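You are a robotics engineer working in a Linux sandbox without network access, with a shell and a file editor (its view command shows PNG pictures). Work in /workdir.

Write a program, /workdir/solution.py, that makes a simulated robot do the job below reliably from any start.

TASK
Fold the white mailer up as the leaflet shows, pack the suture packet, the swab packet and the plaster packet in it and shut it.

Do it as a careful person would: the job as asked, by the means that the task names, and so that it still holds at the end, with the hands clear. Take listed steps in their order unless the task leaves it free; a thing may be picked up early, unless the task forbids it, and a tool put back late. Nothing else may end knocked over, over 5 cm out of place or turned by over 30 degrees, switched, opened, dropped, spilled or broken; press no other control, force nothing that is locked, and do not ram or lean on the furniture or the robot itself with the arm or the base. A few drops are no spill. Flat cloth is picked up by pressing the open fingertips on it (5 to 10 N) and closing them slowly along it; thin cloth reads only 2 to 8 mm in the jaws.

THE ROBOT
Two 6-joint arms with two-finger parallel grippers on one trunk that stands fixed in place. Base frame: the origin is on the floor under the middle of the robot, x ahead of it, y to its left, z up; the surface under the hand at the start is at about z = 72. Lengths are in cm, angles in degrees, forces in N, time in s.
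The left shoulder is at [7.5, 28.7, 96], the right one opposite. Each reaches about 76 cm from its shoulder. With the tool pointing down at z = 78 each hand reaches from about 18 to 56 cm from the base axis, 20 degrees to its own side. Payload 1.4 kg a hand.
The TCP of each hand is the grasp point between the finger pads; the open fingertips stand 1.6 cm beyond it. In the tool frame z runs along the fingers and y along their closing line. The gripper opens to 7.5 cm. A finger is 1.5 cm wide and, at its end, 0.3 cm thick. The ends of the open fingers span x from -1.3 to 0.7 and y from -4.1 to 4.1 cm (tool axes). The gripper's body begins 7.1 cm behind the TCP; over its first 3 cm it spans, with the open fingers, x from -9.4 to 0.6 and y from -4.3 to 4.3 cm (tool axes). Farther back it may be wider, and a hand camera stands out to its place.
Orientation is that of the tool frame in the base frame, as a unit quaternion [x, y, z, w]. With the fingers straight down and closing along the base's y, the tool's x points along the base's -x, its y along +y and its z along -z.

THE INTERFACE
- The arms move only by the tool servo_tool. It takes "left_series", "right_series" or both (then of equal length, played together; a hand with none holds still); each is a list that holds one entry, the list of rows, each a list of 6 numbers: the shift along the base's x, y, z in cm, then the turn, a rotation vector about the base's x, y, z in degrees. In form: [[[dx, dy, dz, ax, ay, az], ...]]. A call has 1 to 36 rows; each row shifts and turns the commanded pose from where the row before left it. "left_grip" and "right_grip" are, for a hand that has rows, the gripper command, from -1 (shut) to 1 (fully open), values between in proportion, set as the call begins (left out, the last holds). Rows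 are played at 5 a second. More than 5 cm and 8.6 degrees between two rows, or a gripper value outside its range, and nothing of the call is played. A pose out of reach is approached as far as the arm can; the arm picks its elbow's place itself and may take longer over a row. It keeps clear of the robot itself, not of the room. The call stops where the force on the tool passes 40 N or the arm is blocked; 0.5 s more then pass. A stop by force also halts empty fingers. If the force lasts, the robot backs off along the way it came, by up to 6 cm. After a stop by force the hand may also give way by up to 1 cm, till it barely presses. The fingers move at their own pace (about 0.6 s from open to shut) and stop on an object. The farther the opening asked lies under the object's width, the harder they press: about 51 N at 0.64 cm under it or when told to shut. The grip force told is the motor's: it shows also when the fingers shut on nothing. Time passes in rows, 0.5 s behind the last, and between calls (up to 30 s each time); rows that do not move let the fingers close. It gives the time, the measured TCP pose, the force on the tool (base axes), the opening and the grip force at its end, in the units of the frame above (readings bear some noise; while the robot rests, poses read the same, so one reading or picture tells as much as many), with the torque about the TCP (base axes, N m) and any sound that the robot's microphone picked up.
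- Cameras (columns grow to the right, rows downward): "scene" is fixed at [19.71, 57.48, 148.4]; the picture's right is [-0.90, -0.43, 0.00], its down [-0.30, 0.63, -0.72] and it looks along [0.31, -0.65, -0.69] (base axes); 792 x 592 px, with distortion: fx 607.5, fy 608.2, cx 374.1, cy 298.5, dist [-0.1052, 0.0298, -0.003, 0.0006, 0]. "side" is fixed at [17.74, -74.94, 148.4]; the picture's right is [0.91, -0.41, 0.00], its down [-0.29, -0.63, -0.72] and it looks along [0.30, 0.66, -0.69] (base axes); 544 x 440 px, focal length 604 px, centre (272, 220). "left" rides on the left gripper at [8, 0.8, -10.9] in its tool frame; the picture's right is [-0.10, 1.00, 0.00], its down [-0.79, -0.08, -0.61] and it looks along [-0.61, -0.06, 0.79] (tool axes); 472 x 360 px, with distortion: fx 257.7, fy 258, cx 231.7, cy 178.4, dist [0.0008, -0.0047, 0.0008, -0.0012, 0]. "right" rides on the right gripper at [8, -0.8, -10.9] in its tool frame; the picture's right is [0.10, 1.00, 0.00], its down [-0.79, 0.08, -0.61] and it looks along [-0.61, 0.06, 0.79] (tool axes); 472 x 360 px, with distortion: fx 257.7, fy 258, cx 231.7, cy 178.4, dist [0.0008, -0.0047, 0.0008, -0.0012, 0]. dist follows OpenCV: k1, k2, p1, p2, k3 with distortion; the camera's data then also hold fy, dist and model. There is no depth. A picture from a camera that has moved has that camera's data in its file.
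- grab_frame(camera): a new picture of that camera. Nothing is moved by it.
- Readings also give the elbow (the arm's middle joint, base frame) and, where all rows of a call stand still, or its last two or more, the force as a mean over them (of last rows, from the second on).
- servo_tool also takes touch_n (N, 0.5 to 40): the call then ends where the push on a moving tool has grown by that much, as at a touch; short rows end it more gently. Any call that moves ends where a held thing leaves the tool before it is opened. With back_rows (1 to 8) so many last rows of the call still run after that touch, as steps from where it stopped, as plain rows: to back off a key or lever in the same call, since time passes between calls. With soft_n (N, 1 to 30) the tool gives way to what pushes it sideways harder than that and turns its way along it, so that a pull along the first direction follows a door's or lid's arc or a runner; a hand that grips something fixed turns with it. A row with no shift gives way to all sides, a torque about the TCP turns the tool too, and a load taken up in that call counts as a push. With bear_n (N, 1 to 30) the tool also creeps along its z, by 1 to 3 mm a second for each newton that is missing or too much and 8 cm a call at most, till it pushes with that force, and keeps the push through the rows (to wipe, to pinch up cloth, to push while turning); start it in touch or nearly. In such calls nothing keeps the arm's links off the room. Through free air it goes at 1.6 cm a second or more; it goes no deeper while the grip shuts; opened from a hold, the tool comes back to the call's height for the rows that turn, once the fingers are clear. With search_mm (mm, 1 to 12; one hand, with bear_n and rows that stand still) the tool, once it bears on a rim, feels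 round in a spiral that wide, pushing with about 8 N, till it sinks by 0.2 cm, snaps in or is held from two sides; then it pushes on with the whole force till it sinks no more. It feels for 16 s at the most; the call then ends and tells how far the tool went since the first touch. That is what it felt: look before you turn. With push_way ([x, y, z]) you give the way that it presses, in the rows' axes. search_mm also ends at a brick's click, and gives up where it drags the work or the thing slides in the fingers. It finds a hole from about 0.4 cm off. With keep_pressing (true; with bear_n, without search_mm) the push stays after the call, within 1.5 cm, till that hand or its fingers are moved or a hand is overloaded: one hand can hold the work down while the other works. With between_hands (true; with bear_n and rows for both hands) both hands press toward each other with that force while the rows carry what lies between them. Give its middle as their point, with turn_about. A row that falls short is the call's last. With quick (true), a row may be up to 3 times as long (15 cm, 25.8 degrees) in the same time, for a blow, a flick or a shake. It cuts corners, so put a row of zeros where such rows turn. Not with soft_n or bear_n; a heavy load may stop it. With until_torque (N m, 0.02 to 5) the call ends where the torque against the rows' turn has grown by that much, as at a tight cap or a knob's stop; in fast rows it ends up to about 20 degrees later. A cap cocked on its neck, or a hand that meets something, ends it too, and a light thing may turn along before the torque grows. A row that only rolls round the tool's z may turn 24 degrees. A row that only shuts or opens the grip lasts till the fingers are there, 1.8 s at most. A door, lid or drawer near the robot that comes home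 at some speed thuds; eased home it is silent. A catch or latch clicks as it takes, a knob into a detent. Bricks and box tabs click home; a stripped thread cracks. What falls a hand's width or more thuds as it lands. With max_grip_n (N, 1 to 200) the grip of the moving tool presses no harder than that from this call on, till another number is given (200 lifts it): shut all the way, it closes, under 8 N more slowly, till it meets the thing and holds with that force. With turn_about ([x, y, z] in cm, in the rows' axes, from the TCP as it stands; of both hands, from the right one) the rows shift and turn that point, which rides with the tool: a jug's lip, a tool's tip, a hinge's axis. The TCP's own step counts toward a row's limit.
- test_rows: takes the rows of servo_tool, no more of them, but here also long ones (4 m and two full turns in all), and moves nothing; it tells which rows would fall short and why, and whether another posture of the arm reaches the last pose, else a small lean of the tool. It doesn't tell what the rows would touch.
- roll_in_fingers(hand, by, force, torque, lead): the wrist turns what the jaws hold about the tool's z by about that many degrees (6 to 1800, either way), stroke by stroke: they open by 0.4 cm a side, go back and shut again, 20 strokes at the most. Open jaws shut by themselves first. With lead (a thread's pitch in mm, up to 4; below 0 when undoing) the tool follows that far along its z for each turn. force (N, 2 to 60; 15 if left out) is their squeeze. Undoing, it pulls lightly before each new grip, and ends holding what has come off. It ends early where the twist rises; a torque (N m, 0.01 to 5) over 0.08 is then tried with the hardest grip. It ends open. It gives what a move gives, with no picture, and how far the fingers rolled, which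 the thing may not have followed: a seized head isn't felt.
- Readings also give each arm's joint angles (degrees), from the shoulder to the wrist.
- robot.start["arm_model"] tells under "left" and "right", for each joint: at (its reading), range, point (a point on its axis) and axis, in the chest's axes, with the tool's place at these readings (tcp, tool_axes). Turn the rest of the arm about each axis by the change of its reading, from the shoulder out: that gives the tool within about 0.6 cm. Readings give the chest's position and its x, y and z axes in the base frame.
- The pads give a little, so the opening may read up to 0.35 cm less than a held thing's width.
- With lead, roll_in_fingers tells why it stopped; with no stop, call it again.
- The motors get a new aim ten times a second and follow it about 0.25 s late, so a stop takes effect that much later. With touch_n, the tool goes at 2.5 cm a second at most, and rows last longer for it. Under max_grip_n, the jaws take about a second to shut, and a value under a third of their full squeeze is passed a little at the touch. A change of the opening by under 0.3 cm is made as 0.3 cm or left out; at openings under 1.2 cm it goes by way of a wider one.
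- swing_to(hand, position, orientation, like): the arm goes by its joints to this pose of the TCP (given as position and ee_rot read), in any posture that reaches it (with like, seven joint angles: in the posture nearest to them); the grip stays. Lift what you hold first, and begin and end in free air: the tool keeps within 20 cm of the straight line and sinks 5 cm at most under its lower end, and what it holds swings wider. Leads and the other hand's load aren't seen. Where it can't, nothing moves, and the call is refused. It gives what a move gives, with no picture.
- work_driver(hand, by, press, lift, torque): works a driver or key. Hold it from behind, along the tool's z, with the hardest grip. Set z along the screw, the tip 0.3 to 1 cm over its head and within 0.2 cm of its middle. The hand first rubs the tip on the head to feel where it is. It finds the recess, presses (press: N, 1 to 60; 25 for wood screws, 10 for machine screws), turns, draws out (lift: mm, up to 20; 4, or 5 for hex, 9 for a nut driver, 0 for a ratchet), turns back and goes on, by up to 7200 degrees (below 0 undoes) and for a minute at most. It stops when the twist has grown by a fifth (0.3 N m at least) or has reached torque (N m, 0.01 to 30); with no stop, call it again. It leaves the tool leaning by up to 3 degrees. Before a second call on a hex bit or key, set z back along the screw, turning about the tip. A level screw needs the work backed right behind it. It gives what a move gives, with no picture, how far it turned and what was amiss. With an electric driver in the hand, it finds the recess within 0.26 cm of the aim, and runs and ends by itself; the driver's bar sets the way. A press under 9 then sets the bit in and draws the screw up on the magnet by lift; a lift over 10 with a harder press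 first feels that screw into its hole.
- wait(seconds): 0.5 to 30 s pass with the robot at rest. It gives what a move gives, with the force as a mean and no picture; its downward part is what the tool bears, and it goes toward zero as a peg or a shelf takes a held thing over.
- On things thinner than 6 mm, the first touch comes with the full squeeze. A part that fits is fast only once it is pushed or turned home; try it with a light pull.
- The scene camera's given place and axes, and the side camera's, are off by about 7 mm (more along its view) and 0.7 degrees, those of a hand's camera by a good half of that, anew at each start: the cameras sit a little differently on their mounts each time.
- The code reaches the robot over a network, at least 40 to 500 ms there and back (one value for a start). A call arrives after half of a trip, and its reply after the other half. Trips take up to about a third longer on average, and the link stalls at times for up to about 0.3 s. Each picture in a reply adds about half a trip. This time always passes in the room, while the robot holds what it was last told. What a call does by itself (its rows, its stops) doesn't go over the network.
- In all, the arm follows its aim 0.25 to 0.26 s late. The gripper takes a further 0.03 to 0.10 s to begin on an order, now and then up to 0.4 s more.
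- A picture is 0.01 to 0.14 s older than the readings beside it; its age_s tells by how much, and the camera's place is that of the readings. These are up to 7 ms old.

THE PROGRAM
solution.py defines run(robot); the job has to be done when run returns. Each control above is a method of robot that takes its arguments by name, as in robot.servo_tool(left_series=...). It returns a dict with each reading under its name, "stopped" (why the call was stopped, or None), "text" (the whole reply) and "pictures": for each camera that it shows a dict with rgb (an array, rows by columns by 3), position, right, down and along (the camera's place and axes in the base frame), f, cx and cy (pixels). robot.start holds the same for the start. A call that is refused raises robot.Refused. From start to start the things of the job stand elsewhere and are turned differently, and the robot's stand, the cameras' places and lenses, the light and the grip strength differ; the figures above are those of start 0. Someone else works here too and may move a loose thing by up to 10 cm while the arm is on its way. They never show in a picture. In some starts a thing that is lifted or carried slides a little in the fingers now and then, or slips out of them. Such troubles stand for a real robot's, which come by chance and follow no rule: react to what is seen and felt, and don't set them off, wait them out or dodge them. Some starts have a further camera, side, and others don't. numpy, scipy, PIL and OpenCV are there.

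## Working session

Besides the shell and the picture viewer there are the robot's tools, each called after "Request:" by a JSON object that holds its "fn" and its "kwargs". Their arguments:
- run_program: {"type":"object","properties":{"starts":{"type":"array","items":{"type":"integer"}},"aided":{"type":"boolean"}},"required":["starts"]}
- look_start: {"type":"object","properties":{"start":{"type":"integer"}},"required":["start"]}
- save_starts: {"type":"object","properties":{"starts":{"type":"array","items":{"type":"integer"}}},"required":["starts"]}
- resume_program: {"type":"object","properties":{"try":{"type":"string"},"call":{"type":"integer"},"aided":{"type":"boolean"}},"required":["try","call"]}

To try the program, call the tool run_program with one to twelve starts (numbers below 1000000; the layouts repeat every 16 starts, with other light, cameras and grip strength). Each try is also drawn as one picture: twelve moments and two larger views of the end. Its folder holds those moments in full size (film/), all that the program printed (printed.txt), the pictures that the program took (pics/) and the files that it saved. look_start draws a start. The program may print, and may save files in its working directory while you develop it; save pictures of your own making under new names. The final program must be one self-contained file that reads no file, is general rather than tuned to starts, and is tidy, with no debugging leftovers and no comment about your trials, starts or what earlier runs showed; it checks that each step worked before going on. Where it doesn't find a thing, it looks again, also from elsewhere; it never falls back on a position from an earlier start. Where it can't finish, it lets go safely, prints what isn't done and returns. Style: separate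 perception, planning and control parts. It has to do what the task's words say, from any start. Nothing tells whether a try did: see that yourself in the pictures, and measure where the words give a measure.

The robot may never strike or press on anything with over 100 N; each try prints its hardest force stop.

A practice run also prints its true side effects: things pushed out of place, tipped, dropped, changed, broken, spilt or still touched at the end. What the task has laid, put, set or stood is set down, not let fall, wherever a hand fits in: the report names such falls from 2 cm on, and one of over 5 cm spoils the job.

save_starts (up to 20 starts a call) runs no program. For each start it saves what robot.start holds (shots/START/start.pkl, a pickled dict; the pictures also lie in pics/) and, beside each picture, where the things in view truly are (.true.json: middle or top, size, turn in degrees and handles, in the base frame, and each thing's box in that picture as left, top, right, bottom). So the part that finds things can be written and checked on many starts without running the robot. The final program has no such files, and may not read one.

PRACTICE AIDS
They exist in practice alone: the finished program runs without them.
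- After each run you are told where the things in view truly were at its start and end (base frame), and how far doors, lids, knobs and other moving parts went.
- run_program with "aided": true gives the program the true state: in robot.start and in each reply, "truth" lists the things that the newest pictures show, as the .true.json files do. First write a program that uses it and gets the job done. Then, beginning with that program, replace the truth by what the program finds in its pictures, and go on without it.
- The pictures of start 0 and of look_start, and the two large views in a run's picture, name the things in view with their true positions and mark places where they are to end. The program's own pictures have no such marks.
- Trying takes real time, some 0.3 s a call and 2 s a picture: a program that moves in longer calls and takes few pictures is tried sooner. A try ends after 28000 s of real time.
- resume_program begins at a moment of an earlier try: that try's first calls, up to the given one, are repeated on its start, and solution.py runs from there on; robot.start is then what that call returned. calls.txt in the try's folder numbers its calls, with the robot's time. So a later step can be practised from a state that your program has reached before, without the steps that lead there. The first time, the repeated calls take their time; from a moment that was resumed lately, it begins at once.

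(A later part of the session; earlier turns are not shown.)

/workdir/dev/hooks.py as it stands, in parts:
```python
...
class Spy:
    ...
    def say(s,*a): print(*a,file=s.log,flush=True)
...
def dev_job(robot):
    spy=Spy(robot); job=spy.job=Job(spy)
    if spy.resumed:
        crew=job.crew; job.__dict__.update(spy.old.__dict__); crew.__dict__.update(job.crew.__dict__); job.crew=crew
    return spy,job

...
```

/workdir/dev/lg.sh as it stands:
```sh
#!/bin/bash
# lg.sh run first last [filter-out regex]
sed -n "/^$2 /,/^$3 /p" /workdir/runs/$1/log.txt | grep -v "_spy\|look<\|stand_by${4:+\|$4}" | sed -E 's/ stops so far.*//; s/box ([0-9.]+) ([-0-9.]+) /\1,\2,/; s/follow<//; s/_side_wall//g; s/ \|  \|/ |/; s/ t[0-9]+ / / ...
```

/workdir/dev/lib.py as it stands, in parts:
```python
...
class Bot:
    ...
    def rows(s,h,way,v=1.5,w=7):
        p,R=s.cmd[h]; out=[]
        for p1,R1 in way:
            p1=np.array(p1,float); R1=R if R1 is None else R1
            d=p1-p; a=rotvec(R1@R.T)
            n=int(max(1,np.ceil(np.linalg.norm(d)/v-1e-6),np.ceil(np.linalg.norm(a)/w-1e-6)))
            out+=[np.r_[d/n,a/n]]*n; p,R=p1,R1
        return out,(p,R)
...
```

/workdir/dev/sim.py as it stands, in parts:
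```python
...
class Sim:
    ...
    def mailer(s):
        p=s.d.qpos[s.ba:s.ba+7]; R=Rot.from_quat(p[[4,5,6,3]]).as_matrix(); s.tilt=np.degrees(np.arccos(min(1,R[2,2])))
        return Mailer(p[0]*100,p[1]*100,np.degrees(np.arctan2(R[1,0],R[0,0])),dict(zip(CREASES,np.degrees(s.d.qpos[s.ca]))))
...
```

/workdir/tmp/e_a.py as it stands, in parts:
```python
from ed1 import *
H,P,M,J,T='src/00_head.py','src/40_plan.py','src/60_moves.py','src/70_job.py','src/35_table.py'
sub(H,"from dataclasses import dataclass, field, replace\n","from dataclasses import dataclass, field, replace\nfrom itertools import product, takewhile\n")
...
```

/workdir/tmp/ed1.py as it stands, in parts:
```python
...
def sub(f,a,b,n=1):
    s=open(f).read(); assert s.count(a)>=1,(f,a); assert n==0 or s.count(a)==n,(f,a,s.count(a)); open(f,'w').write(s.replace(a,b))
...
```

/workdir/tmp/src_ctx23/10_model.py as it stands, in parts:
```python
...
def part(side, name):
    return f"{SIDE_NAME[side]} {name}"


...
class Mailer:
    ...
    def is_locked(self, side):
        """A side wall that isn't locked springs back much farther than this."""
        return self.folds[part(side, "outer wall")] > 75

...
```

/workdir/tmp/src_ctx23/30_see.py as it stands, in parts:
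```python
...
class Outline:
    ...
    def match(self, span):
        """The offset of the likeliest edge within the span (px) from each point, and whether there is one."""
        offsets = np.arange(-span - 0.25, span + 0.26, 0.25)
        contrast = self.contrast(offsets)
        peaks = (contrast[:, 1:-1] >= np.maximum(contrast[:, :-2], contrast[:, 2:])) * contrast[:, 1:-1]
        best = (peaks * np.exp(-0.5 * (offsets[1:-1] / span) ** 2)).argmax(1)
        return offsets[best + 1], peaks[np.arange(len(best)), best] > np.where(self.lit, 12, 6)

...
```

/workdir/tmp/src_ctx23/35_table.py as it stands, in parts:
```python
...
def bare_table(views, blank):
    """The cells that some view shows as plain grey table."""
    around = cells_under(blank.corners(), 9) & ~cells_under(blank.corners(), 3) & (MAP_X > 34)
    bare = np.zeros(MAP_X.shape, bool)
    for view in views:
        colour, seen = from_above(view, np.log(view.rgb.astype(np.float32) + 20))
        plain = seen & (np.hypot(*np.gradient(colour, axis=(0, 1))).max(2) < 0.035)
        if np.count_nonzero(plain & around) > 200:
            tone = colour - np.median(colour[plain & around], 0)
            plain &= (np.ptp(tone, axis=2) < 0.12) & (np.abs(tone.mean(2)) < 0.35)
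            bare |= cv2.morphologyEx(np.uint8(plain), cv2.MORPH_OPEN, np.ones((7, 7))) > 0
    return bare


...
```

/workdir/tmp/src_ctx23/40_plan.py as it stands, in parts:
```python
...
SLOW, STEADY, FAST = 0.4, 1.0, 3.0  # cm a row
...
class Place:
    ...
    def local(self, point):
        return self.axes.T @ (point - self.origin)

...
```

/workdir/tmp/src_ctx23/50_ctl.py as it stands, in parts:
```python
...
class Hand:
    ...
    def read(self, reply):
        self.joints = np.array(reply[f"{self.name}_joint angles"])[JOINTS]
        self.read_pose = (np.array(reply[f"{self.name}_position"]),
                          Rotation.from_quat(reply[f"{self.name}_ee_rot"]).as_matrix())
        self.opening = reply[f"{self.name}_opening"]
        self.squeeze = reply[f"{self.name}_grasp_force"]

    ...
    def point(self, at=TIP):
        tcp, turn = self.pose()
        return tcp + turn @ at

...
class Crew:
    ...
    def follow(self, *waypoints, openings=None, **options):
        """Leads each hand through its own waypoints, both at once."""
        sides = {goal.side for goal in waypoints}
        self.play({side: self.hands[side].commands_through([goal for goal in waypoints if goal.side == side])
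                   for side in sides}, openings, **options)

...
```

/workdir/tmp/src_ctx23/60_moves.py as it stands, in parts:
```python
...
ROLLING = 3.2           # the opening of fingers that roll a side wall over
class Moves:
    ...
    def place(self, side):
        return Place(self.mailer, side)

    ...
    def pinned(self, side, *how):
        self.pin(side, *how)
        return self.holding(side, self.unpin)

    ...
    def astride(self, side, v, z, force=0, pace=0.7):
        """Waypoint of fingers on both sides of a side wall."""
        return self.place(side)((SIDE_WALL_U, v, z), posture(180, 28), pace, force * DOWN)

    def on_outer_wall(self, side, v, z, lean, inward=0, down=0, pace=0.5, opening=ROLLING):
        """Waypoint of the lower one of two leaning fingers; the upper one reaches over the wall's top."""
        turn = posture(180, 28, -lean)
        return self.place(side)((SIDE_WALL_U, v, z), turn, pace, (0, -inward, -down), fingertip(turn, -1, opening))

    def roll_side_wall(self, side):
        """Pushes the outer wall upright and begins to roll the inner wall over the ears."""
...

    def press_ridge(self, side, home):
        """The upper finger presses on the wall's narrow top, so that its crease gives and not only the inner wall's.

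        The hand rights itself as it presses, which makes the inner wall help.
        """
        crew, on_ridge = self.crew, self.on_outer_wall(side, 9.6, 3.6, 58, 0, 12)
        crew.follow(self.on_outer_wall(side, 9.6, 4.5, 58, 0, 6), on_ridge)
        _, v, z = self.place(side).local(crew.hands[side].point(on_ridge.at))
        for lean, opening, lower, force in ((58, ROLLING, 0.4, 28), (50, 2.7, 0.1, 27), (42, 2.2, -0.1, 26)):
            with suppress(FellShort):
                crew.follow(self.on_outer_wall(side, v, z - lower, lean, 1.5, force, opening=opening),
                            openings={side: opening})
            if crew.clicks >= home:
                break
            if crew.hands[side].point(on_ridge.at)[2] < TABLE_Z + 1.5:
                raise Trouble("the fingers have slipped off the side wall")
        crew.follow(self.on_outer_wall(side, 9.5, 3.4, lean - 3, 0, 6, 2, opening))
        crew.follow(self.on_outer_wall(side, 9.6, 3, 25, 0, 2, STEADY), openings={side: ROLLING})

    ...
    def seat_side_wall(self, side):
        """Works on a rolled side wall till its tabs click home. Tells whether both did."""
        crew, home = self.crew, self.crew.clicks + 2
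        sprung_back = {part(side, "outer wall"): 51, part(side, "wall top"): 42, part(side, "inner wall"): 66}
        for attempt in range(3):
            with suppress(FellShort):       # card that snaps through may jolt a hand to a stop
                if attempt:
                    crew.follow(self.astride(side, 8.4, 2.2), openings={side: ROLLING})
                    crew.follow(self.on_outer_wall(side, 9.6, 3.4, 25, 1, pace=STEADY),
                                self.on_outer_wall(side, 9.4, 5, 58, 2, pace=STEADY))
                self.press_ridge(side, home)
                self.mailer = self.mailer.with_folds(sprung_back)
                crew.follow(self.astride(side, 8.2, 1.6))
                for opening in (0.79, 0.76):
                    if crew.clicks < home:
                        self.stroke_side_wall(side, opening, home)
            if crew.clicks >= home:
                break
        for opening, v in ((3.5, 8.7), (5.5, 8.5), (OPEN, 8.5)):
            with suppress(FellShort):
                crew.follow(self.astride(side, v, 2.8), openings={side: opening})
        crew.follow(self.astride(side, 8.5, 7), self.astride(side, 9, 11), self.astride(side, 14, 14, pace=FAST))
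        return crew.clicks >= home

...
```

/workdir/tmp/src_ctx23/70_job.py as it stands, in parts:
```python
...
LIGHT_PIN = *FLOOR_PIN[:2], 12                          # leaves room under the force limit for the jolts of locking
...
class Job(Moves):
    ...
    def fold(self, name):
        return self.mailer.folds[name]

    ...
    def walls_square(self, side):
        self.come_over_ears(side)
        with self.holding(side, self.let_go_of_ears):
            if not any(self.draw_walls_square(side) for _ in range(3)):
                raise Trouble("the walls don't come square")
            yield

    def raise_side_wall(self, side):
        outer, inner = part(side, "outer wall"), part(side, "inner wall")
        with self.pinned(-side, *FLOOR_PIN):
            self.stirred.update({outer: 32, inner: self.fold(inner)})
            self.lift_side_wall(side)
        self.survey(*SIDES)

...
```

```bash
cd /workdir; cat > tmp/ed2.py <<'E'
from ed1 import *
sub('35_table.py','(np.ptp(tone, axis=2) < 0.12) & (np.abs(tone.mean(2)) < 0.35)','(np.ptp(tone, axis=2) < 0.3) & (np.abs(tone.mean(2)) < 0.7)     # in sun or shade')
E
cat tmp/ed1.py; PYTHONPATH=tmp python3 tmp/ed2.py; grep -n "sun or shade" src/35_table.py
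cat > tmp/w5.py <<'E'
import re,glob,sys
for run in sorted(sum([glob.glob(f'/workdir/runs/{a}_*') for a in sys.argv[1:]],[])):
    st={}; rows=[]; cur=None
    for l in open(run+'/log.txt'):
        if not re.match(r'\d+ t\d+',l): continue
        st.update({k:int(v) for k,v in re.findall(r'(\w+)=(-?\d+)',l)})
        m=re.search(r'\| ([lr]) \[ *(\S+) +(\S+) +([-\d.]+) *\] F\[ *(\S+) +(\S+) +(-?\d+)\] op([\d.]+)',l)
        if not m: continue
        S=m[1].upper(); d=f"{st.get(S+'out',0)}/{st.get(S+'top',0)}/{st.get(S+'in',0)}"
        if 'roll_side_wall' in l:
            if cur is None or cur['k']: cur=dict(S=S,k=0,t=[],clicks=0,n=0,pre=pre[S]); rows.append(cur)
            cur['roll']=f"{d} v{m[3]} z{m[4]} F{m[6]},{m[7]}"
        elif cur and ('press_ridge' in l or 'stroke' in l or 'seat' in l) and S==cur['S']:
            cur['k']+=1; cur['clicks']+=l.count('click')
            if 'press_ridge' in l and cur['k']<=4: cur['t'].append(f"{d} z{m[4]}"+('!' if 'stopped' in l else ''))
        else: pre={s:f"{st.get(s+'out',0)}/{st.get(s+'top',0)}/{st.get(s+'in',0)}" for s in 'LR'}
    for r in rows[:3]: print(run[-3:],r['S'],r['pre'],'|',r['roll'],'|',' '.join(r['t']),'| n',r['k'],'c',r['clicks'])
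E
python3 tmp/w5.py 060 069 | sort -k2,2 -s
```

```text
import re
def sub(f,a,b,n=1):
    s=open(f).read(); assert s.count(a)>=1,(f,a); assert n==0 or s.count(a)==n,(f,a,s.count(a)); open(f,'w').write(s.replace(a,b))
def between(f,a,b,new):
    s=open(f).read(); i=s.index(a); j=s.index(b,i) if b else len(s); open(f,'w').write(s[:i]+new+s[j:])
113 L 30/3/22 | 90/8/37 v9.8 z5.9 F-8,-6 | 90/22/99 z3.7 87/79/59 z2.9 87/98/53 z4.1! 87/98/53 z3.1 | n 16 c 2
114 L 30/3/22 | 90/10/38 v9.7 z5.6 F-6,-4 | 90/24/97 z3.7 86/79/57 z3.2 89/98/51 z3.4 89/98/56 z3.8 | n 19 c 2
115 L 28/1/20 | 90/9/36 v9.5 z5.8 F-8,-7 | 90/24/97 z3.7 87/80/57 z3.1 89/98/51 z3.4 89/98/55 z3.8 | n 18 c 2
116 L 29/3/22 | 90/8/36 v9.5 z5.9 F-9,-6 | 88/36/87 z3.7 84/70/59 z2.9 84/73/63 z4.2! 88/81/63 z3.6 | n 17 c 2
117 L 30/3/21 | 90/10/38 v9.5 z5.8 F-9,-7 | 90/23/98 z3.9 86/77/56 z3.3 89/98/51 z3.7 89/98/57 z4. | n 17 c 2
118 L 29/1/23 | 90/11/40 v9.6 z5.6 F-11,-7 | 90/22/99 z3.9 86/77/58 z3.1 89/98/52 z3.7 89/98/57 z4.1 | n 20 c 2
121 L 28/2/22 | 90/10/38 v9.4 z5.7 F-8,-6 | 90/22/99 z3.7 88/85/57 z3. 88/98/52 z3.5 88/98/56 z4.5! | n 17 c 2
123 L 28/2/20 | 90/7/31 v9.4 z6.1 F-9,-7 | 85/82/42 z3.3 85/88/39 z2.7 88/96/36 z4.1! 88/98/43 z3.2 | n 8 c 0
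123 L 88/70/108 | 90/70/108 v9.6 z5.1 F-6,-3 | 84/66/65 z3.1 84/72/56 z2.5 84/72/63 z3.2 88/81/70 z3.3 | n 18 c 2
124 L 28/2/22 | 90/10/38 v9.6 z5.8 F-6,-5 | 90/28/93 z4. 87/82/54 z3.2 87/98/49 z3.8 89/98/55 z4. | n 10 c 0
124 L 89/69/108 | 89/69/108 v9.7 z5.1 F-5,-2 | 86/78/53 z3.5 86/83/48 z3. 89/98/55 z3.7 89/98/60 z4. | n 21 c 2
125 L 29/1/20 | 90/10/38 v9.6 z5.7 F-10,-6 | 88/29/95 z3.6 84/64/66 z2.8 84/64/72 z3.6 87/73/72 z3.8 | n 32 c 2
126 L 31/2/20 | 90/10/37 v9.6 z5.7 F-6,-5 | 90/22/99 z3.7 87/79/59 z3.1 87/98/52 z4.! 87/98/52 z3.3 | n 21 c 2
127 L 28/2/22 | 90/10/38 v9.4 z5.7 F-8,-6 | 90/33/90 z3.7 86/78/52 z3. 89/97/52 z4.1! 89/97/52 z3.1 | n 18 c 2
140 L 27/2/20 | 90/11/39 v9.5 z5.6 F-6,-5 | 90/23/99 z3.7 86/77/60 z3. 89/98/53 z4.1! 89/98/58 z3.7 | n 30 c 2
141 L 27/2/20 | 90/10/38 v9.3 z5.6 F-8,-6 | 90/22/100 z3.6 87/77/60 z2.9 89/98/55 z4.! 89/98/55 z3.1 | n 19 c 2
142 L 29/1/20 | 90/11/39 v9.6 z5.7 F-8,-6 | 90/22/100 z3.8 86/77/58 z3.1 89/97/53 z3.6 89/97/56 z3.9 | n 20 c 2
143 L 29/2/20 | 90/10/38 v9.5 z5.8 F-9,-5 | 86/27/99 z3.6 83/27/101 z2.9 87/12/124 z4.1! 87/12/124 z3.2 | n 76 c 0
143 L 51/33/82 | 90/33/82 v9.6 z5. F-6,-1 | 83/41/89 z3.4 83/44/85 z2.9 83/39/96 z3.8 86/39/102 z3.9 | n 79 c 0
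144 L 29/2/21 | 90/10/36 v9.6 z5.7 F-5,-5 | 90/32/91 z3.5 83/45/85 z2.8 83/42/95 z3.5 87/39/104 z3.9 | n 55 c 2
146 L 29/1/20 | 90/9/37 v9.7 z5.8 F-8,-7 | 90/26/96 z3.7 86/79/56 z3.2 89/98/50 z3.5 89/98/56 z3.9 | n 17 c 2
147 L 30/2/21 | 90/10/38 v9.7 z5.7 F-8,-6 | 90/27/94 z3.7 83/51/79 z3. 83/51/87 z3.7 87/57/87 z3.9 | n 45 c 2
149 L 28/2/22 | 90/11/39 v9.6 z5.7 F-9,-6 | 90/27/95 z3.8 86/78/55 z3.2 89/98/52 z3.6 89/98/56 z3.9 | n 17 c 2
150 L 29/1/21 | 90/10/39 v9.8 z5.7 F-9,-6 | 90/24/97 z3.8 87/78/59 z3.1 89/98/51 z3.7 89/98/57 z4. | n 18 c 2
151 L 27/2/22 | 90/9/36 v9.6 z5.8 F-5,-4 | 88/50/75 z3.5 84/70/59 z2.9 84/70/66 z3.6 87/75/66 z3.8 | n 37 c 2
113 R 28/2/20 | 90/14/41 v9.4 z5.5 F-8,-5 | 90/19/101 z3.8 90/34/93 z3.3 88/83/60 z3.7 88/98/60 z3.9 | n 21 c 2
114 R 30/1/20 | 90/13/39 v9.5 z5.5 F-6,-4 | 90/20/100 z3.7 86/71/66 z3.2 86/74/62 z4.6! 86/74/62 z3.7 | n 28 c 2
115 R 29/2/21 | 90/10/38 v9.7 z5.7 F-11,-6 | 90/22/99 z3.9 86/75/60 z3.2 86/79/57 z4.6! 86/79/57 z3.9 | n 34 c 2
116 R 27/2/19 | 90/15/30 v10.3 z5.5 F-9,-6 | 87/72/33 z4.1 87/89/33 z3.8 87/95/31 z5.! 87/98/41 z4.8! | n 15 c 2
117 R 29/1/21 | 90/12/40 v9.7 z5.4 F-8,-6 | 90/20/100 z3.6 90/27/97 z3.2 88/85/65 z3.4 88/98/62 z3.6 | n 19 c 2
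118 R 29/1/21 | 90/15/43 v9.6 z5.4 F-10,-6 | 90/23/97 z3.9 90/34/90 z3.5 87/79/57 z4.6! 87/79/57 z4. | n 19 c 2
121 R 29/2/22 | 90/14/43 v9.6 z5.5 F-7,-4 | 90/17/104 z3.8 86/73/63 z3.1 86/79/58 z3.8 86/82/64 z3.9 | n 18 c 2
123 R 28/2/21 | 90/17/41 v9.4 z5.7 F-7,-4 | 90/32/89 z3.9 87/82/54 z3.3 87/97/49 z4.2! 87/97/49 z3.2 | n 27 c 2
124 R 28/2/21 | 90/13/41 v9.6 z5.7 F-7,-5 | 90/22/98 z3.8 86/75/59 z3.1 86/75/59 z4.6! 86/78/59 z3.4 | n 19 c 2
125 R 29/2/21 | 90/12/40 v9.7 z5.6 F-6,-5 | 90/26/94 z3.9 86/77/56 z3.3 86/77/56 z3.8 86/80/64 z4.1 | n 18 c 2
126 R 30/2/21 | 90/22/40 v9.7 z5.5 F-7,-5 | 90/37/84 z3.9 87/81/57 z3.1 87/98/48 z3.7 87/98/53 z4. | n 18 c 2
127 R 29/1/21 | 90/14/41 v9.7 z5.5 F-7,-5 | 90/26/95 z3.9 86/77/59 z3.3 86/82/56 z3.8 89/98/60 z3.9 | n 17 c 2
140 R 29/2/21 | 90/12/41 v9.6 z5.8 F-8,-6 | 90/20/100 z4. 90/39/88 z3.6 86/75/60 z4.7! 89/88/66 z3.8 | n 16 c 2
141 R 29/2/20 | 90/12/41 v9.7 z5.6 F-9,-6 | 90/21/100 z3.9 86/72/65 z3.2 86/80/56 z4.7! 86/80/56 z3.8 | n 18 c 2
142 R 30/1/19 | 90/15/41 v9.6 z5.5 F-9,-5 | 90/19/100 z3.8 86/74/61 z3. 86/82/59 z3.6 89/98/59 z3.7 | n 18 c 2
143 R 29/2/21 | 90/13/41 v9.7 z5.5 F-8,-6 | 90/30/91 z3.8 87/81/56 z3. 87/84/56 z3. 87/84/64 z3.5 | n 19 c 2
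144 R 28/2/21 | 90/13/40 v9.6 z5.6 F-6,-4 | 90/23/97 z3.9 87/78/60 z3.1 87/82/54 z3.9 87/89/65 z4.2 | n 32 c 2
145 R 28/2/21 | 90/13/41 v9.4 z5.6 F-7,-5 | 90/20/100 z3.8 86/72/64 z3.3 86/74/61 z3.8 86/78/66 z4. | n 67 c 0
145 R 51/43/68 | 86/38/68 v9.9 z5.1 F-5,-2 | 83/54/76 z3.5 83/57/71 z3. 83/57/78 z3.7 87/63/78 z4. | n 65 c 0
145 R 51/44/68 | 88/39/68 v9.8 z5.3 F-4,-1 | 86/65/71 z3.5 86/74/64 z3. 86/80/64 z3.6 89/95/67 z3.8 | n 18 c 2
146 R 28/2/20 | 90/16/40 v9.4 z5.6 F-7,-5 | 90/26/94 z3.7 87/81/57 z2.8 87/83/55 z3.5 87/98/60 z3.6 | n 34 c 2
147 R 29/2/21 | 90/12/39 v9.7 z5.6 F-7,-6 | 90/26/94 z3.7 87/78/59 z2.9 87/83/53 z3.7 89/98/60 z3.9 | n 19 c 2
149 R 30/1/20 | 90/13/39 v9.6 z5.6 F-6,-5 | 90/25/96 z3.8 86/76/60 z3.2 86/79/56 z3.8 86/82/62 z4. | n 30 c 2
150 R 28/2/21 | 90/14/40 v9.6 z5.5 F-5,-4 | 90/21/98 z3.9 90/33/89 z3.5 88/85/61 z3.8 88/98/58 z4. | n 61 c 2
151 R 28/2/21 | 90/14/41 v9.7 z5.6 F-8,-6 | 90/20/100 z4. 90/34/93 z3.4 86/71/66 z4. 86/78/69 z4.2 | n 40 c 2Traceback (most recent call last):
  File "/workdir/tmp/ed2.py", line 2, in <module>
    sub('35_table.py','(np.ptp(tone, axis=2) < 0.12) & (np.abs(tone.mean(2)) < 0.35)','(np.ptp(tone, axis=2) < 0.3) & (np.abs(tone.mean(2)) < 0.7)     # in sun or shade')
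    ~~~^^^^^^^^^^^^^^^^^^^^^^^^^^^^^^^^^^^^^^^^^^^^^^^^^^^^^^^^^^^^^^^^^^^^^^^^^^^^^^^^^^^^^^^^^^^^^^^^^^^^^^^^^^^^^^^^^^^^^^^^^^^^^^^^^^^^^^^^^^^^^^^^^^^^^^^^^^^^^^^^^^^
  File "/workdir/tmp/ed1.py", line 3, in sub
    s=open(f).read(); assert s.count(a)>=1,(f,a); assert n==0 or s.count(a)==n,(f,a,s.count(a)); open(f,'w').write(s.replace(a,b))
      ~~~~^^^
FileNotFoundError: [Errno 2] No such file or directory: '35_table.py'
```

```bash
cd /workdir; cat > tmp/ed2.py <<'E'
from ed1 import *
sub('src/35_table.py','(np.ptp(tone, axis=2) < 0.12) & (np.abs(tone.mean(2)) < 0.35)','(np.ptp(tone, axis=2) < 0.3) & (np.abs(tone.mean(2)) < 0.7)     # in sun or in shade')
E
PYTHONPATH=tmp python3 tmp/ed2.py; grep -n "sun or" src/35_table.py
cat > dev/e9.py <<'E'
def press_ridge(self, side, home, first=0, second=1.5, lean0=58):
    crew, on_ridge = self.crew, self.on_outer_wall(side, 9.6, 3.6, lean0, first, 12)
    crew.follow(self.on_outer_wall(side, 9.6, 4.5, lean0, first, 6), on_ridge)
    _, v, z = self.place(side).local(crew.hands[side].point(on_ridge.at))
    for lean, opening, lower, force in ((lean0, ROLLING, 0.4, 28), (50, 2.7, 0.1, 27), (42, 2.2, -0.1, 26)):
        with suppress(FellShort):
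            crew.follow(self.on_outer_wall(side, v, z - lower, lean, second, force, opening=opening), openings={side: opening})
    crew.follow(self.on_outer_wall(side, 9.5, 3.4, lean - 3, 0, 6, 2, opening))
    crew.follow(self.on_outer_wall(side, 9.6, 3, 25, 0, 2, STEADY), openings={side: ROLLING})
def run(robot):
    spy,job=dev_job(robot); spy.skip_to=None; self=job; crew=job.crew
    side,ladder=eval(open('/workdir/dev/exp.txt').read())
    outer=part(side,'outer wall')
    if self.fold(outer)<18: self.raise_side_wall(side)
    with self.pinned(-side, *LIGHT_PIN) if self.mailer.is_locked(-side) else self.walls_square(-side):
        self.roll_side_wall(side)
        for i,p in enumerate(ladder):
            spy.say(spy.n,'EXP',p)
            if i:
                crew.follow(self.astride(side, 8.4, 2.2), openings={side: ROLLING})
                crew.follow(self.on_outer_wall(side, 9.6, 3.4, 25, 1, pace=STEADY), self.on_outer_wall(side, 9.4, 5, 58, 2, pace=STEADY))
            press_ridge(self,side,99,*p)
        os._exit(0) if 0 else None
E
cat build.py; echo "069_start143 418 # #" > dev/resume.txt; echo "LEFT,[(2,1.5),(3,3.5),(5,5.5),(7,7.5)]" > dev/exp.txt; python3 build.py dev/e9.py
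```

```text
53:            plain &= (np.ptp(tone, axis=2) < 0.3) & (np.abs(tone.mean(2)) < 0.7)     # in sun or in shade
"""python3 build.py [experiment.py]: solution.py from src/ (with the dev hooks and an experiment if given)."""
import glob,sys
s=''.join(open(f).read().rstrip('\n')+'\n\n\n' for f in sorted(glob.glob('/workdir/src/[0-9]*.py'))).rstrip('\n')+'\n'
if len(sys.argv)>1: s+=open('/workdir/dev/hooks.py').read()+'\n'+open(sys.argv[1]).read()
open('/workdir/solution.py','w').write(s)
```

Request:
{"fn": "resume_program", "kwargs": {"try": "069_start143", "call": 418, "aided": true}}

```text
start 143: the program ran to its end; ended at 1064 s after 38 calls; force stops 0; side effects: kit box left side is still touched; kit box left inner is still touched; picture: runs/070_start143/film.png
truly, at the start (base frame, cm): white mailer middle [34.0, 6.9, 72.1], turned -90.0 degrees; suture packet middle [25.6, 37.1, 72.8], turned -93.0 degrees; white mailer inside top [34.4, 6.9, 72.3], turned -90.0 degrees; swab packet middle [53.2, 36.1, 72.8], turned 165.0 degrees; plaster packet middle [35.8, -24.4, 72.8], turned 148.0 degrees; white mailer left inner wall middle [33.9, 26.3, 72.1], turned to 0.0 degrees (shut 90.0, open 0.0); white mailer left wall top middle [33.9, 22.9, 72.1], turned to 0.0 degrees (shut 90.0, open 0.0); white mailer left front ear middle [25.5, 18.3, 72.1], turned to -0.0 degrees (shut 90.0, open 0.0); white mailer left outer wall middle [33.9, 19.4, 72.1], turned to -0.0 degrees (shut 90.0, open 0.0); white mailer right front ear middle [25.6, -4.5, 72.1], turned to -0.0 degrees (shut 90.0, open 0.0); white mailer left back ear middle [42.4, 18.3, 72.1], turned to 0.0 degrees (shut 90.0, open 0.0); white mailer right outer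 wall middle [34.0, -5.6, 72.1], turned to -0.0 degrees (shut 90.0, open 0.0); white mailer right wall top middle [34.0, -9.1, 72.1], turned to 0.0 degrees (shut 90.0, open 0.0); white mailer front wall middle [25.5, 6.9, 72.1], turned to 0.0 degrees (shut 90.0, open 0.0); white mailer right inner wall middle [34.0, -12.5, 72.1], turned to 0.0 degrees (shut 90.0, open 0.0); suture hank middle [28.8, 51.1, 75.7], turned -90.0 degrees
truly, at the end (base frame, cm): white mailer middle [41.6, -0.3, 72.1], turned -91.0 degrees; suture packet middle [25.6, 37.1, 72.8], turned -93.0 degrees; white mailer inside top [42.0, -0.3, 72.3], turned -91.0 degrees; swab packet middle [53.2, 36.1, 72.8], turned 165.0 degrees; plaster packet middle [30.9, -34.3, 72.8], turned 180.0 degrees; white mailer left front ear middle [38.6, 8.8, 75.2], turned to 89.2 degrees (shut 90.0, open 0.0); white mailer left outer wall middle [41.8, 9.2, 75.3], turned to 87.0 degrees (shut 90.0, open 0.0); white mailer left inner wall middle [41.7, 7.0, 76.3], turned to 85.4 degrees (shut 90.0, open 0.0); white mailer left wall top middle [41.8, 9.1, 78.6], turned to 61.6 degrees (shut 90.0, open 0.0); white mailer left back ear middle [44.8, 8.7, 75.2], turned to 89.2 degrees (shut 90.0, open 0.0); white mailer front wall middle [36.1, -0.2, 75.3], turned to 87.9 degrees (shut 90.0, open 0.0); white mailer left lid wing middle [47.6, 10.2, 83.7], turned to -1.4 degrees (shut 90.0, open 0.0); white mailer back wall middle [47.1, -0.3, 75.3], turned to 88.7 degrees (shut 90.0, open 0.0); white mailer lid middle [47.4, -0.3, 83.7], turned to -1.2 degrees (shut 90.0, open 0.0); white mailer right inner wall middle [41.5, -8.9, 75.5], turned to 99.8 degrees (shut 90.0, open 0.0); white mailer right front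 ear middle [38.4, -9.2, 75.2], turned to 89.5 degrees (shut 90.0, open 0.0)
truly, parts that move: white mailer left inner wall turns from 90 (shut) to 0 (open) degrees: 0 at the start, 0 to 142.5 on the way, 85.4 at the end; white mailer left wall top turns from 90 (shut) to 0 (open) degrees: 0 at the start, -5.4 to 98.3 on the way, 61.6 at the end; white mailer left front ear turns from 90 (shut) to 0 (open) degrees: -0 at the start, -1.3 to 158.5 on the way, 89.2 at the end; white mailer left outer wall turns from 90 (shut) to 0 (open) degrees: -0 at the start, -1.6 to 90.4 on the way, 87 at the end; white mailer right front ear turns from 90 (shut) to 0 (open) degrees: -0 at the start, -1.3 to 161.7 on the way, 89.5 at the end; white mailer left back ear turns from 90 (shut) to 0 (open) degrees: 0 at the start, -11 to 141.4 on the way, 89.2 at the end; white mailer right outer wall turns from 90 (shut) to 0 (open) degrees: -0 at the start, -2.8 to 90.4 on the way, 89.6 at the end; white mailer right wall top turns from 90 (shut) to 0 (open) degrees: 0 at the start, -5.3 to 85.3 on the way, 79.5 at the end
```

```bash
cd /workdir; W=125 dev/lg.sh 070_start143 421 460 'swing'
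```

```text
421 pin 42.2,-0.2,-1 | r [-0.9 4. 0.5] F[1 -3 -20] op0.0
423 approach 42.2,-0.2,-1 | l [-1.7 14.8 4.4] F[2 -1 -3] op3.3
424 roll 42.2,-0.2,-1 | Lfe=90 Lbe=90 Lout=90 | l [-1.4 9.5 5.1] F[3 -5 -2] op3.3 g1
424 EXP (2, 1.5)
425 press_ridge 42.2,-0.2,-1 | Lout=84 Ltop=55 Lin=75 | l [-2.1 9.6 3.5] F[4 -7 -18] op3.0 g43
426 press_ridge 42.2,-0.2,-1 | l [-2.8 9.5 3.3] F[4 -4 -34] op3.0 g43
427 press_ridge 42.2,-0.2,-1 | Ltop=59 Lin=79 | l [-2.6 9.4 3.7] F[2 -3 -23] op2.8 g13
428 press_ridge 42.2,-0.2,-1 | Lout=87 Ltop=64 Lin=84 | l [-2.5 9.3 3.8] F[3 -2 -25] op2.4 g23
429 press_ridge 42.2,-0.2,-1 | Ltop=70 Lin=94 | l [-1.9 9.5 3.9] F[5 -6 -11] op2.3 g14
430 press_ridge 42.2,-0.2,-1 | Ltop=44 Lin=102 | l [-1.9 9.7 2.5] F[0 0 2] op3.2
430 EXP (3, 3.5)
431 <module> 42.2,-0.2,-1 | Lin=108 | l [-1.2 8. 2.5] F[2 -3 -2] op3.2
432 <module> 42.2,-0.2,-1 | Lout=90 Ltop=38 Lin=81 | l [-1.6 9.5 4.6] F[0 -3 -3] op3.2
433 press_ridge 42.2,-0.2,-1 | Lout=87 Ltop=63 Lin=87 | l [-2.2 9.5 3.2] F[3 -4 -14] op3.4 g8
434 press_ridge 42.2,-0.2,-1 | Ltop=74 Lin=71 | l [-2.9 9.2 2.7] F[4 -4 -31] op3.5 g17
435 press_ridge 42.2,-0.2,-1 | Ltop=98 Lin=61 | l [-2.5 9.2 3.3] F[2 -5 -24] op2.9 g17
436 press_ridge 42.2,-0.2,-1 | l [-2.4 9.2 3.7] F[2 -5 -24] op2.4 g22
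437 press_ridge 42.2,-0.2,-1 | l [-2. 9.5 3.7] F[5 -7 -10] op2.3 g9
438 press_ridge 42.3,-0.2,-1 | Ltop=64 Lin=84 | l [-2.2 9.7 2.4] F[1 0 2] op3.2
438 EXP (5, 5.5)
439 <module> 42.3,-0.2,-1 | Lin=92 | l [-1.4 8.1 2.4] F[2 -2 -2] op3.2
440 <module> 42.3,-0.2,-1 | Lout=90 Ltop=54 Lin=79 | l [-1.6 9.4 4.7] F[1 -1 -3] op3.2
441 press_ridge 42.3,-0.2,-1 | Ltop=81 | l [-2.5 9.4 3.2] F[2 -4 -12] op3.3 g8
442 press_ridge 42.3,-0.2,-1 | Ltop=94 Lin=69 | l [-3.1 9.1 2.6] F[4 -4 -29] op3.5 g17
443 press_ridge 42.3,-0.2,-1 | l [-2.8 9.1 3.4] F[2 -8 -24] op2.9 g16
444 press_ridge 42.3,-0.2,-1 | l [-2.6 9.2 3.7] F[2 -10 -26] op2.4 g22
445 press_ridge 42.3,-0.2,-1 | l [-2.2 9.5 3.8] F[5 -5 -10] op2.3 g7
446 press_ridge 42.3,-0.2,-1 | Lout=87 Ltop=63 Lin=84 | l [-2.2 9.7 2.4] F[0 1 3] op3.2
446 EXP (7, 7.5)
447 <module> 42.3,-0.2,-1 | Lin=93 | l [-1.3 8. 2.3] F[2 -3 -2] op3.2
448 <module> 42.3,-0.2,-1 | Lout=90 Ltop=54 Lin=79 | l [-1.8 9.5 4.7] F[0 -1 -3] op3.2
449 press_ridge 42.3,-0.2,-1 | Ltop=86 | l [-2.6 9.3 3.1] F[3 -6 -13] op3.4 g8
450 press_ridge 42.3,-0.2,-1 | Ltop=88 | l [-3.2 9.1 2.7] F[3 -10 -29] op3.4 g14
451 press_ridge 42.3,-0.2,-1 | Lin=76 | l [-2.8 9.2 3.4] F[4 -10 -26] op2.8 g13
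452 press_ridge 42.3,-0.2,-1 | l [-2.7 9.2 3.6] F[3 -11 -26] op2.4 g22
453 press_ridge 42.3,-0.2,-1 | l [-2.4 9.5 3.7] F[6 -7 -11] op2.3 g14
454 press_ridge 42.3,-0.2,-1 | Lout=87 Ltop=63 Lin=85 | l [-2.3 9.7 2.4] F[1 0 2] op3.2
455 unpin 42.3,-0.2,-1 | r [-0.6 3.8 12.7] F[0 0 1] op0.0
```

```bash
cd /workdir; n=$(grep -n "press_ridge" runs/069_start150/log.txt | head -1 | cut -d: -f2 | cut -d' ' -f1); W=112 dev/lg.sh 069_start150 $n $((n+66)) 'swing'
```

```text
298 press_ridge 42.0,-1.9,1 | Rtop=21 Rin=98 | r [-1.6 9.5 3.9] F[2 -1 -14] op3.3 g6
299 press_ridge 42.0,-1.9,1 | Rtop=33 Rin=89 | r [-2.4 9.2 3.5] F[2 -4 -25] op3.4 g13
300 press_ridge 42.0,-1.9,1 | Rout=88 Rtop=85 Rin=61 | r [-2.1 9.3 3.8] F[1 -2 -21] op2.9 g10
301 press_ridge 42.0,-1.9,1 | Rtop=98 Rin=58 | r [-2. 9.3 4. ] F[1 0 -19] op2.4 g14
302 press_ridge 42.0,-1.9,1 | r [-1.5 9.6 4. ] F[4 -3 -8] op2.3 g9
303 press_ridge 42.0,-1.9,1 | Rtop=78 Rin=66 | r [-1.8 9.7 2.9] F[1 -1 3] op3.2
304 seat 42.0,-1.9,1 | Rin=79 | r [-0.9 7.9 2.1] F[2 -2 -3] op3.2
305 stroke 42.0,-1.9,1 | Rin=90 | r [-0.9 8.5 1.8] F[-3 3 1] op2.0
306 stroke 42.0,-1.9,1 | Rtop=72 Rin=102 | r [-1. 8.7 1.9] F[1 1 0] op1.5 g4 STOP 2 held thing left the tool; th
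307 stroke 42.0,-1.9,1 | l [-0. 9.4 6.3] F[-2 -1 -18] op6.1
308 stroke 42.0,-1.9,1 | r [-1. 8.8 1.8] F[-3 3 2] op1.5 g4
309 grip<stroke 42.0,-1.9,-0 | Rtop=69 Rin=111 | r [-0.9 9. 1.8] F[-4 3 -1] op0.9 g9
310 stroke 42.0,-1.9,-0 | r [-1.1 9.2 1. ] F[-1 1 -18] op0.9 g10
311 stroke 42.0,-1.9,-0 | r [-0.9 9. 1.1] F[0 0 -11] op0.9 g9
312 stroke 41.9,-2.0,-0 | Rin=105 | r [-1.3 8.8 1.6] F[0 -1 2] op2.0
313 stroke 41.9,-2.0,-0 | r [-1.3 8.7 1.6] F[-1 4 2] op1.5
314 grip<stroke 41.9,-2.0,-0 | Rin=111 | r [-1.3 9. 1.6] F[-2 3 0] op0.9 g35
315 stroke 41.9,-2.0,-0 | Rin=108 | r [-1.3 9. 1.6] F[-2 2 2] op1.5
316 grip<stroke 41.9,-2.0,-0 | Rin=111 | r [-1.4 9. 1.6] F[-2 3 0] op0.9 g9
317 stroke 41.9,-2.0,-0 | r [-1.5 9.1 1.3] F[0 1 -21] op0.9 g10
318 stroke 41.9,-2.0,-0 | r [-1.3 8.9 1.4] F[2 -1 -11] op0.9 g10
319 seat 41.8,-2.0,-1 | Rin=87 | r [-1. 8. 2.4] F[0 0 3] op3.2
320 seat 41.8,-2.0,-1 T2 | Lbe=75 Rout=83 Rtop=58 Rin=69 | r [-1.7 9.8 4.1] F[-1 -2 -2] op3.2 g1
321 press_ridge 41.8,-2.0,-1 | Rtop=62 Rin=65 | r [-1.9 9.7 3.4] F[5 -4 -15] op3.4 g8
322 press_ridge 41.8,-2.0,-1 | Rtop=67 Rin=59 | r [-2.5 9.5 3.2] F[4 -3 -31] op3.5 g16
323 press_ridge 41.8,-2.0,-1 | Rin=67 | r [-2.3 9.5 3.8] F[2 -7 -26] op2.9 g16
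324 press_ridge 41.8,-2.0,-1 | Rout=87 Rtop=76 | r [-2.2 9.4 3.8] F[4 -4 -27] op2.5 g22
325 press_ridge 41.8,-2.0,-1 | Rtop=82 Rin=73 | r [-1.8 9.6 3.9] F[7 -6 -12] op2.4 g14
326 press_ridge 41.8,-2.0,-1 | Rtop=68 Rin=79 | r [-1.7 9.7 2.6] F[0 -1 2] op3.1
327 seat 41.8,-2.0,-1 | Rin=89 | r [-0.7 8. 1.9] F[2 -3 -2] op3.1
328 stroke 41.8,-2.0,-1 | Rout=90 Rtop=71 Rin=99 | r [-0.9 8.5 1.6] F[-3 3 0] op2.0
329 stroke 41.8,-2.0,-1 | Rin=105 | r [-0.8 8.8 1.7] F[-4 2 3] op1.4 g2
330 grip<stroke 41.8,-2.0,-1 | Rin=111 | r [-0.8 9.1 1.6] F[-2 2 1] op0.9 g8
331 stroke 41.8,-2.0,-1 | r [-0.9 9.1 1. ] F[0 1 -15] op0.9 g10
332 stroke 41.8,-2.0,-1 | r [-0.9 9. 0.9] F[1 1 -8] op0.9 g8
333 stroke 41.8,-2.0,-1 | Rin=108 | r [-0.9 8.9 1.5] F[-1 -2 2] op2.0
334 stroke 41.8,-2.0,-1 | r [-1.1 9. 1.5] F[-2 3 2] op1.5
335 grip<stroke 41.8,-2.0,-1 | Rin=111 | r [-1.1 9.1 1.4] F[-3 3 0] op0.9 g34
336 stroke 41.8,-2.0,-1 | Rin=107 | r [-1. 9. 1.5] F[-2 2 2] op1.5
337 grip<stroke 41.8,-2.0,-1 | Rin=111 | r [-1. 9. 1.5] F[-2 2 0] op0.9 g9
338 stroke 41.8,-2.0,-1 | r [-1.2 9.2 0.9] F[0 1 -19] op0.9 g10
339 stroke 41.8,-2.0,-1 | r [-1. 9. 0.9] F[2 0 -11] op0.9 g10
340 seat 41.7,-2.1,-1 | Rin=88 | r [-0.9 8.1 2.4] F[1 1 3] op3.2
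341 seat 41.7,-2.1,-1 T2 | Rout=84 Rtop=58 Rin=70 | r [-1.5 9.8 4.2] F[0 -2 -1] op3.2 g1
342 press_ridge 41.7,-2.1,-1 | Lbe=73 Rtop=61 Rin=66 | r [-1.7 9.7 3.5] F[4 -4 -17] op3.3 g9
343 press_ridge 41.7,-2.1,-1 | Rtop=65 Rin=61 | r [-2.2 9.4 3.2] F[5 -4 -32] op3.5 g15
344 press_ridge 41.7,-2.1,-1 | Rin=68 | r [-2.1 9.4 3.9] F[3 -5 -26] op2.9 g16
345 press_ridge 41.7,-2.1,-1 | Rout=87 Rtop=75 | r [-2.1 9.3 3.9] F[3 -4 -27] op2.5 g22
346 press_ridge 41.7,-2.1,-1 | Rtop=80 Rin=73 | r [-1.6 9.5 4. ] F[4 -5 -9] op2.4 g16
347 press_ridge 41.7,-2.1,-1 | Rtop=67 Rin=79 | r [-1.4 9.6 2.8] F[0 -1 1] op3.1
348 seat 41.7,-2.1,-1 | Rin=90 | r [-0.5 8. 1.9] F[2 -3 -2] op3.1
349 stroke 41.7,-2.1,-1 | Rout=90 Rtop=71 Rin=99 | r [-0.6 8.5 1.6] F[-2 3 1] op2.0
350 stroke 41.7,-2.1,-1 | Rin=103 | r [-0.6 8.7 1.6] F[-3 3 0] op1.5
351 grip<stroke 41.7,-2.2,-1 | Rtop=75 | r [-0.6 9. 1.6] F[-4 3 0] op0.9 g24
352 stroke 41.7,-2.2,-1 | r [-0.6 9. 1.6] F[0 0 0] op1.5
353 grip<stroke 41.7,-2.2,-1 | r [-0.7 8.9 1.6] F[1 0 0] op0.9 g8
354 stroke 41.6,-2.2,-1 | Rtop=80 Rin=100 | r [-0.6 9.1 1. ] F[-1 1 -15] op0.9 g10 heard:click, click
355 stroke 41.6,-2.2,-1 | r [-0.5 8.9 1. ] F[0 2 -8] op0.9 g9
356 seat 41.6,-2.2,-1 | r [-0.6 8.6 3.1] F[0 0 3] op3.5
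357 seat 41.6,-2.2,-1 | r [-0.8 8.3 3. ] F[-1 -2 1] op5.5
358 seat 41.6,-2.2,-1 | r [-0.8 8.3 3. ] F[2 -3 2] op7.5
359 seat 41.6,-2.2,-1 | r [-0.7 13.8 14.3] F[-3 1 1] op7.5
361 lift_off_ears 41.2,-2.2,-2 | l [-0.1 10. 8.7] F[0 0 2] op6.1
362 let_go_of_ears 41.2,-2.2,-2 | l [-1.9 14.4 10.5] F[-4 0 2] op6.1
```

```bash
cd /workdir; cat > tmp/ed2.py <<'E'
from ed1 import *
f='src/60_moves.py'
sub(f,'def press_ridge(self, side, home):','def press_ridge(self, side, home, inward):')
sub(f,'''        The hand rights itself as it presses, which makes the inner wall help.
''','''        The hand rights itself as it presses, which makes the inner wall help. With too little push `inward` the outer
        wall leans out, and the finger comes to rest on the ears.
''')
sub(f,'self.on_outer_wall(side, 9.6, 3.6, 58, 0, 12)','self.on_outer_wall(side, 9.6, 3.6, 58, inward, 12)')
sub(f,'self.on_outer_wall(side, 9.6, 4.5, 58, 0, 6), on_ridge','self.on_outer_wall(side, 9.6, 4.5, 58, inward, 6), on_ridge')
sub(f,'z - lower, lean, 1.5, force','z - lower, lean, inward, force')
sub(f,'self.press_ridge(side, home)','self.press_ridge(side, home, inward=2 + 2 * attempt)')
E
PYTHONPATH=tmp python3 tmp/ed2.py; python3 build.py; awk 'length>120' solution.py; cd tmp; timeout 500 python3 r3.py 3 w 2>&1 | tail -3; cd ..; grep -c . runs/069_start145/log.txt; grep -h "TROUBLE\|WRONG\|LOST" runs/069_*/log.txt | cut -c1-150; for s in 140 147; do grep "passed its limit" runs/069_start$s/log.txt | cut -c1-200; done
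```

```text
3 t1862 x42 drag1 pin1,5.5,90,20 slide1>0 slide1>0 p13 p13 p13 {('lock_side_wall', 'fb2', 'fb2'): 1.3, ('lock_side_wall', 'fb2', 'fa2'): 1.4, ('lock_side_wall', 'fb2', 'fb3'): 1.3} box 9 ()
759
70 TROUBLE the swab packet is not in the fingers
73 TROUBLE stopped in row 5 (left hand): the force on the tool passed its limit at 40 N (the readings are from after the stop); the commanded pose is 
65 TROUBLE there is no free spot for the suture packet
83 TROUBLE there is no free spot for the suture packet
95 TROUBLE the suture packet is not in the fingers
115 TROUBLE there is no free spot for the suture packet
363 t1050 follow<stroke_side_wall box 42.1 -0.1 0 | Ltop=70 Lin=106 | l [-1.8  8.7  1.5] F[ 0 -1  0] op1.4 g6 stopped:stopped in row 2 (right hand): the force on the tool passed its limit at 40 N (the
73 t158 follow<pinch_fold box 36.2 5.7 -2 |  | l [-4.6  6.2  0.2] F[-1  1 -2] op6.6 g2 stopped:stopped in row 5 (left hand): the force on the tool passed its limit at 40 N (the readings are from after
73 TROUBLE stopped in row 5 (left hand): the force on the tool passed its limit at 40 N (the readings are from after the stop); the commanded pose is now the measured one
```

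```bash
cd /workdir; python3 build.py dev/e8.py; rm -rf tmp/src_ctx23; cp -r src tmp/src_ctx23
```

```text
(no output)
```

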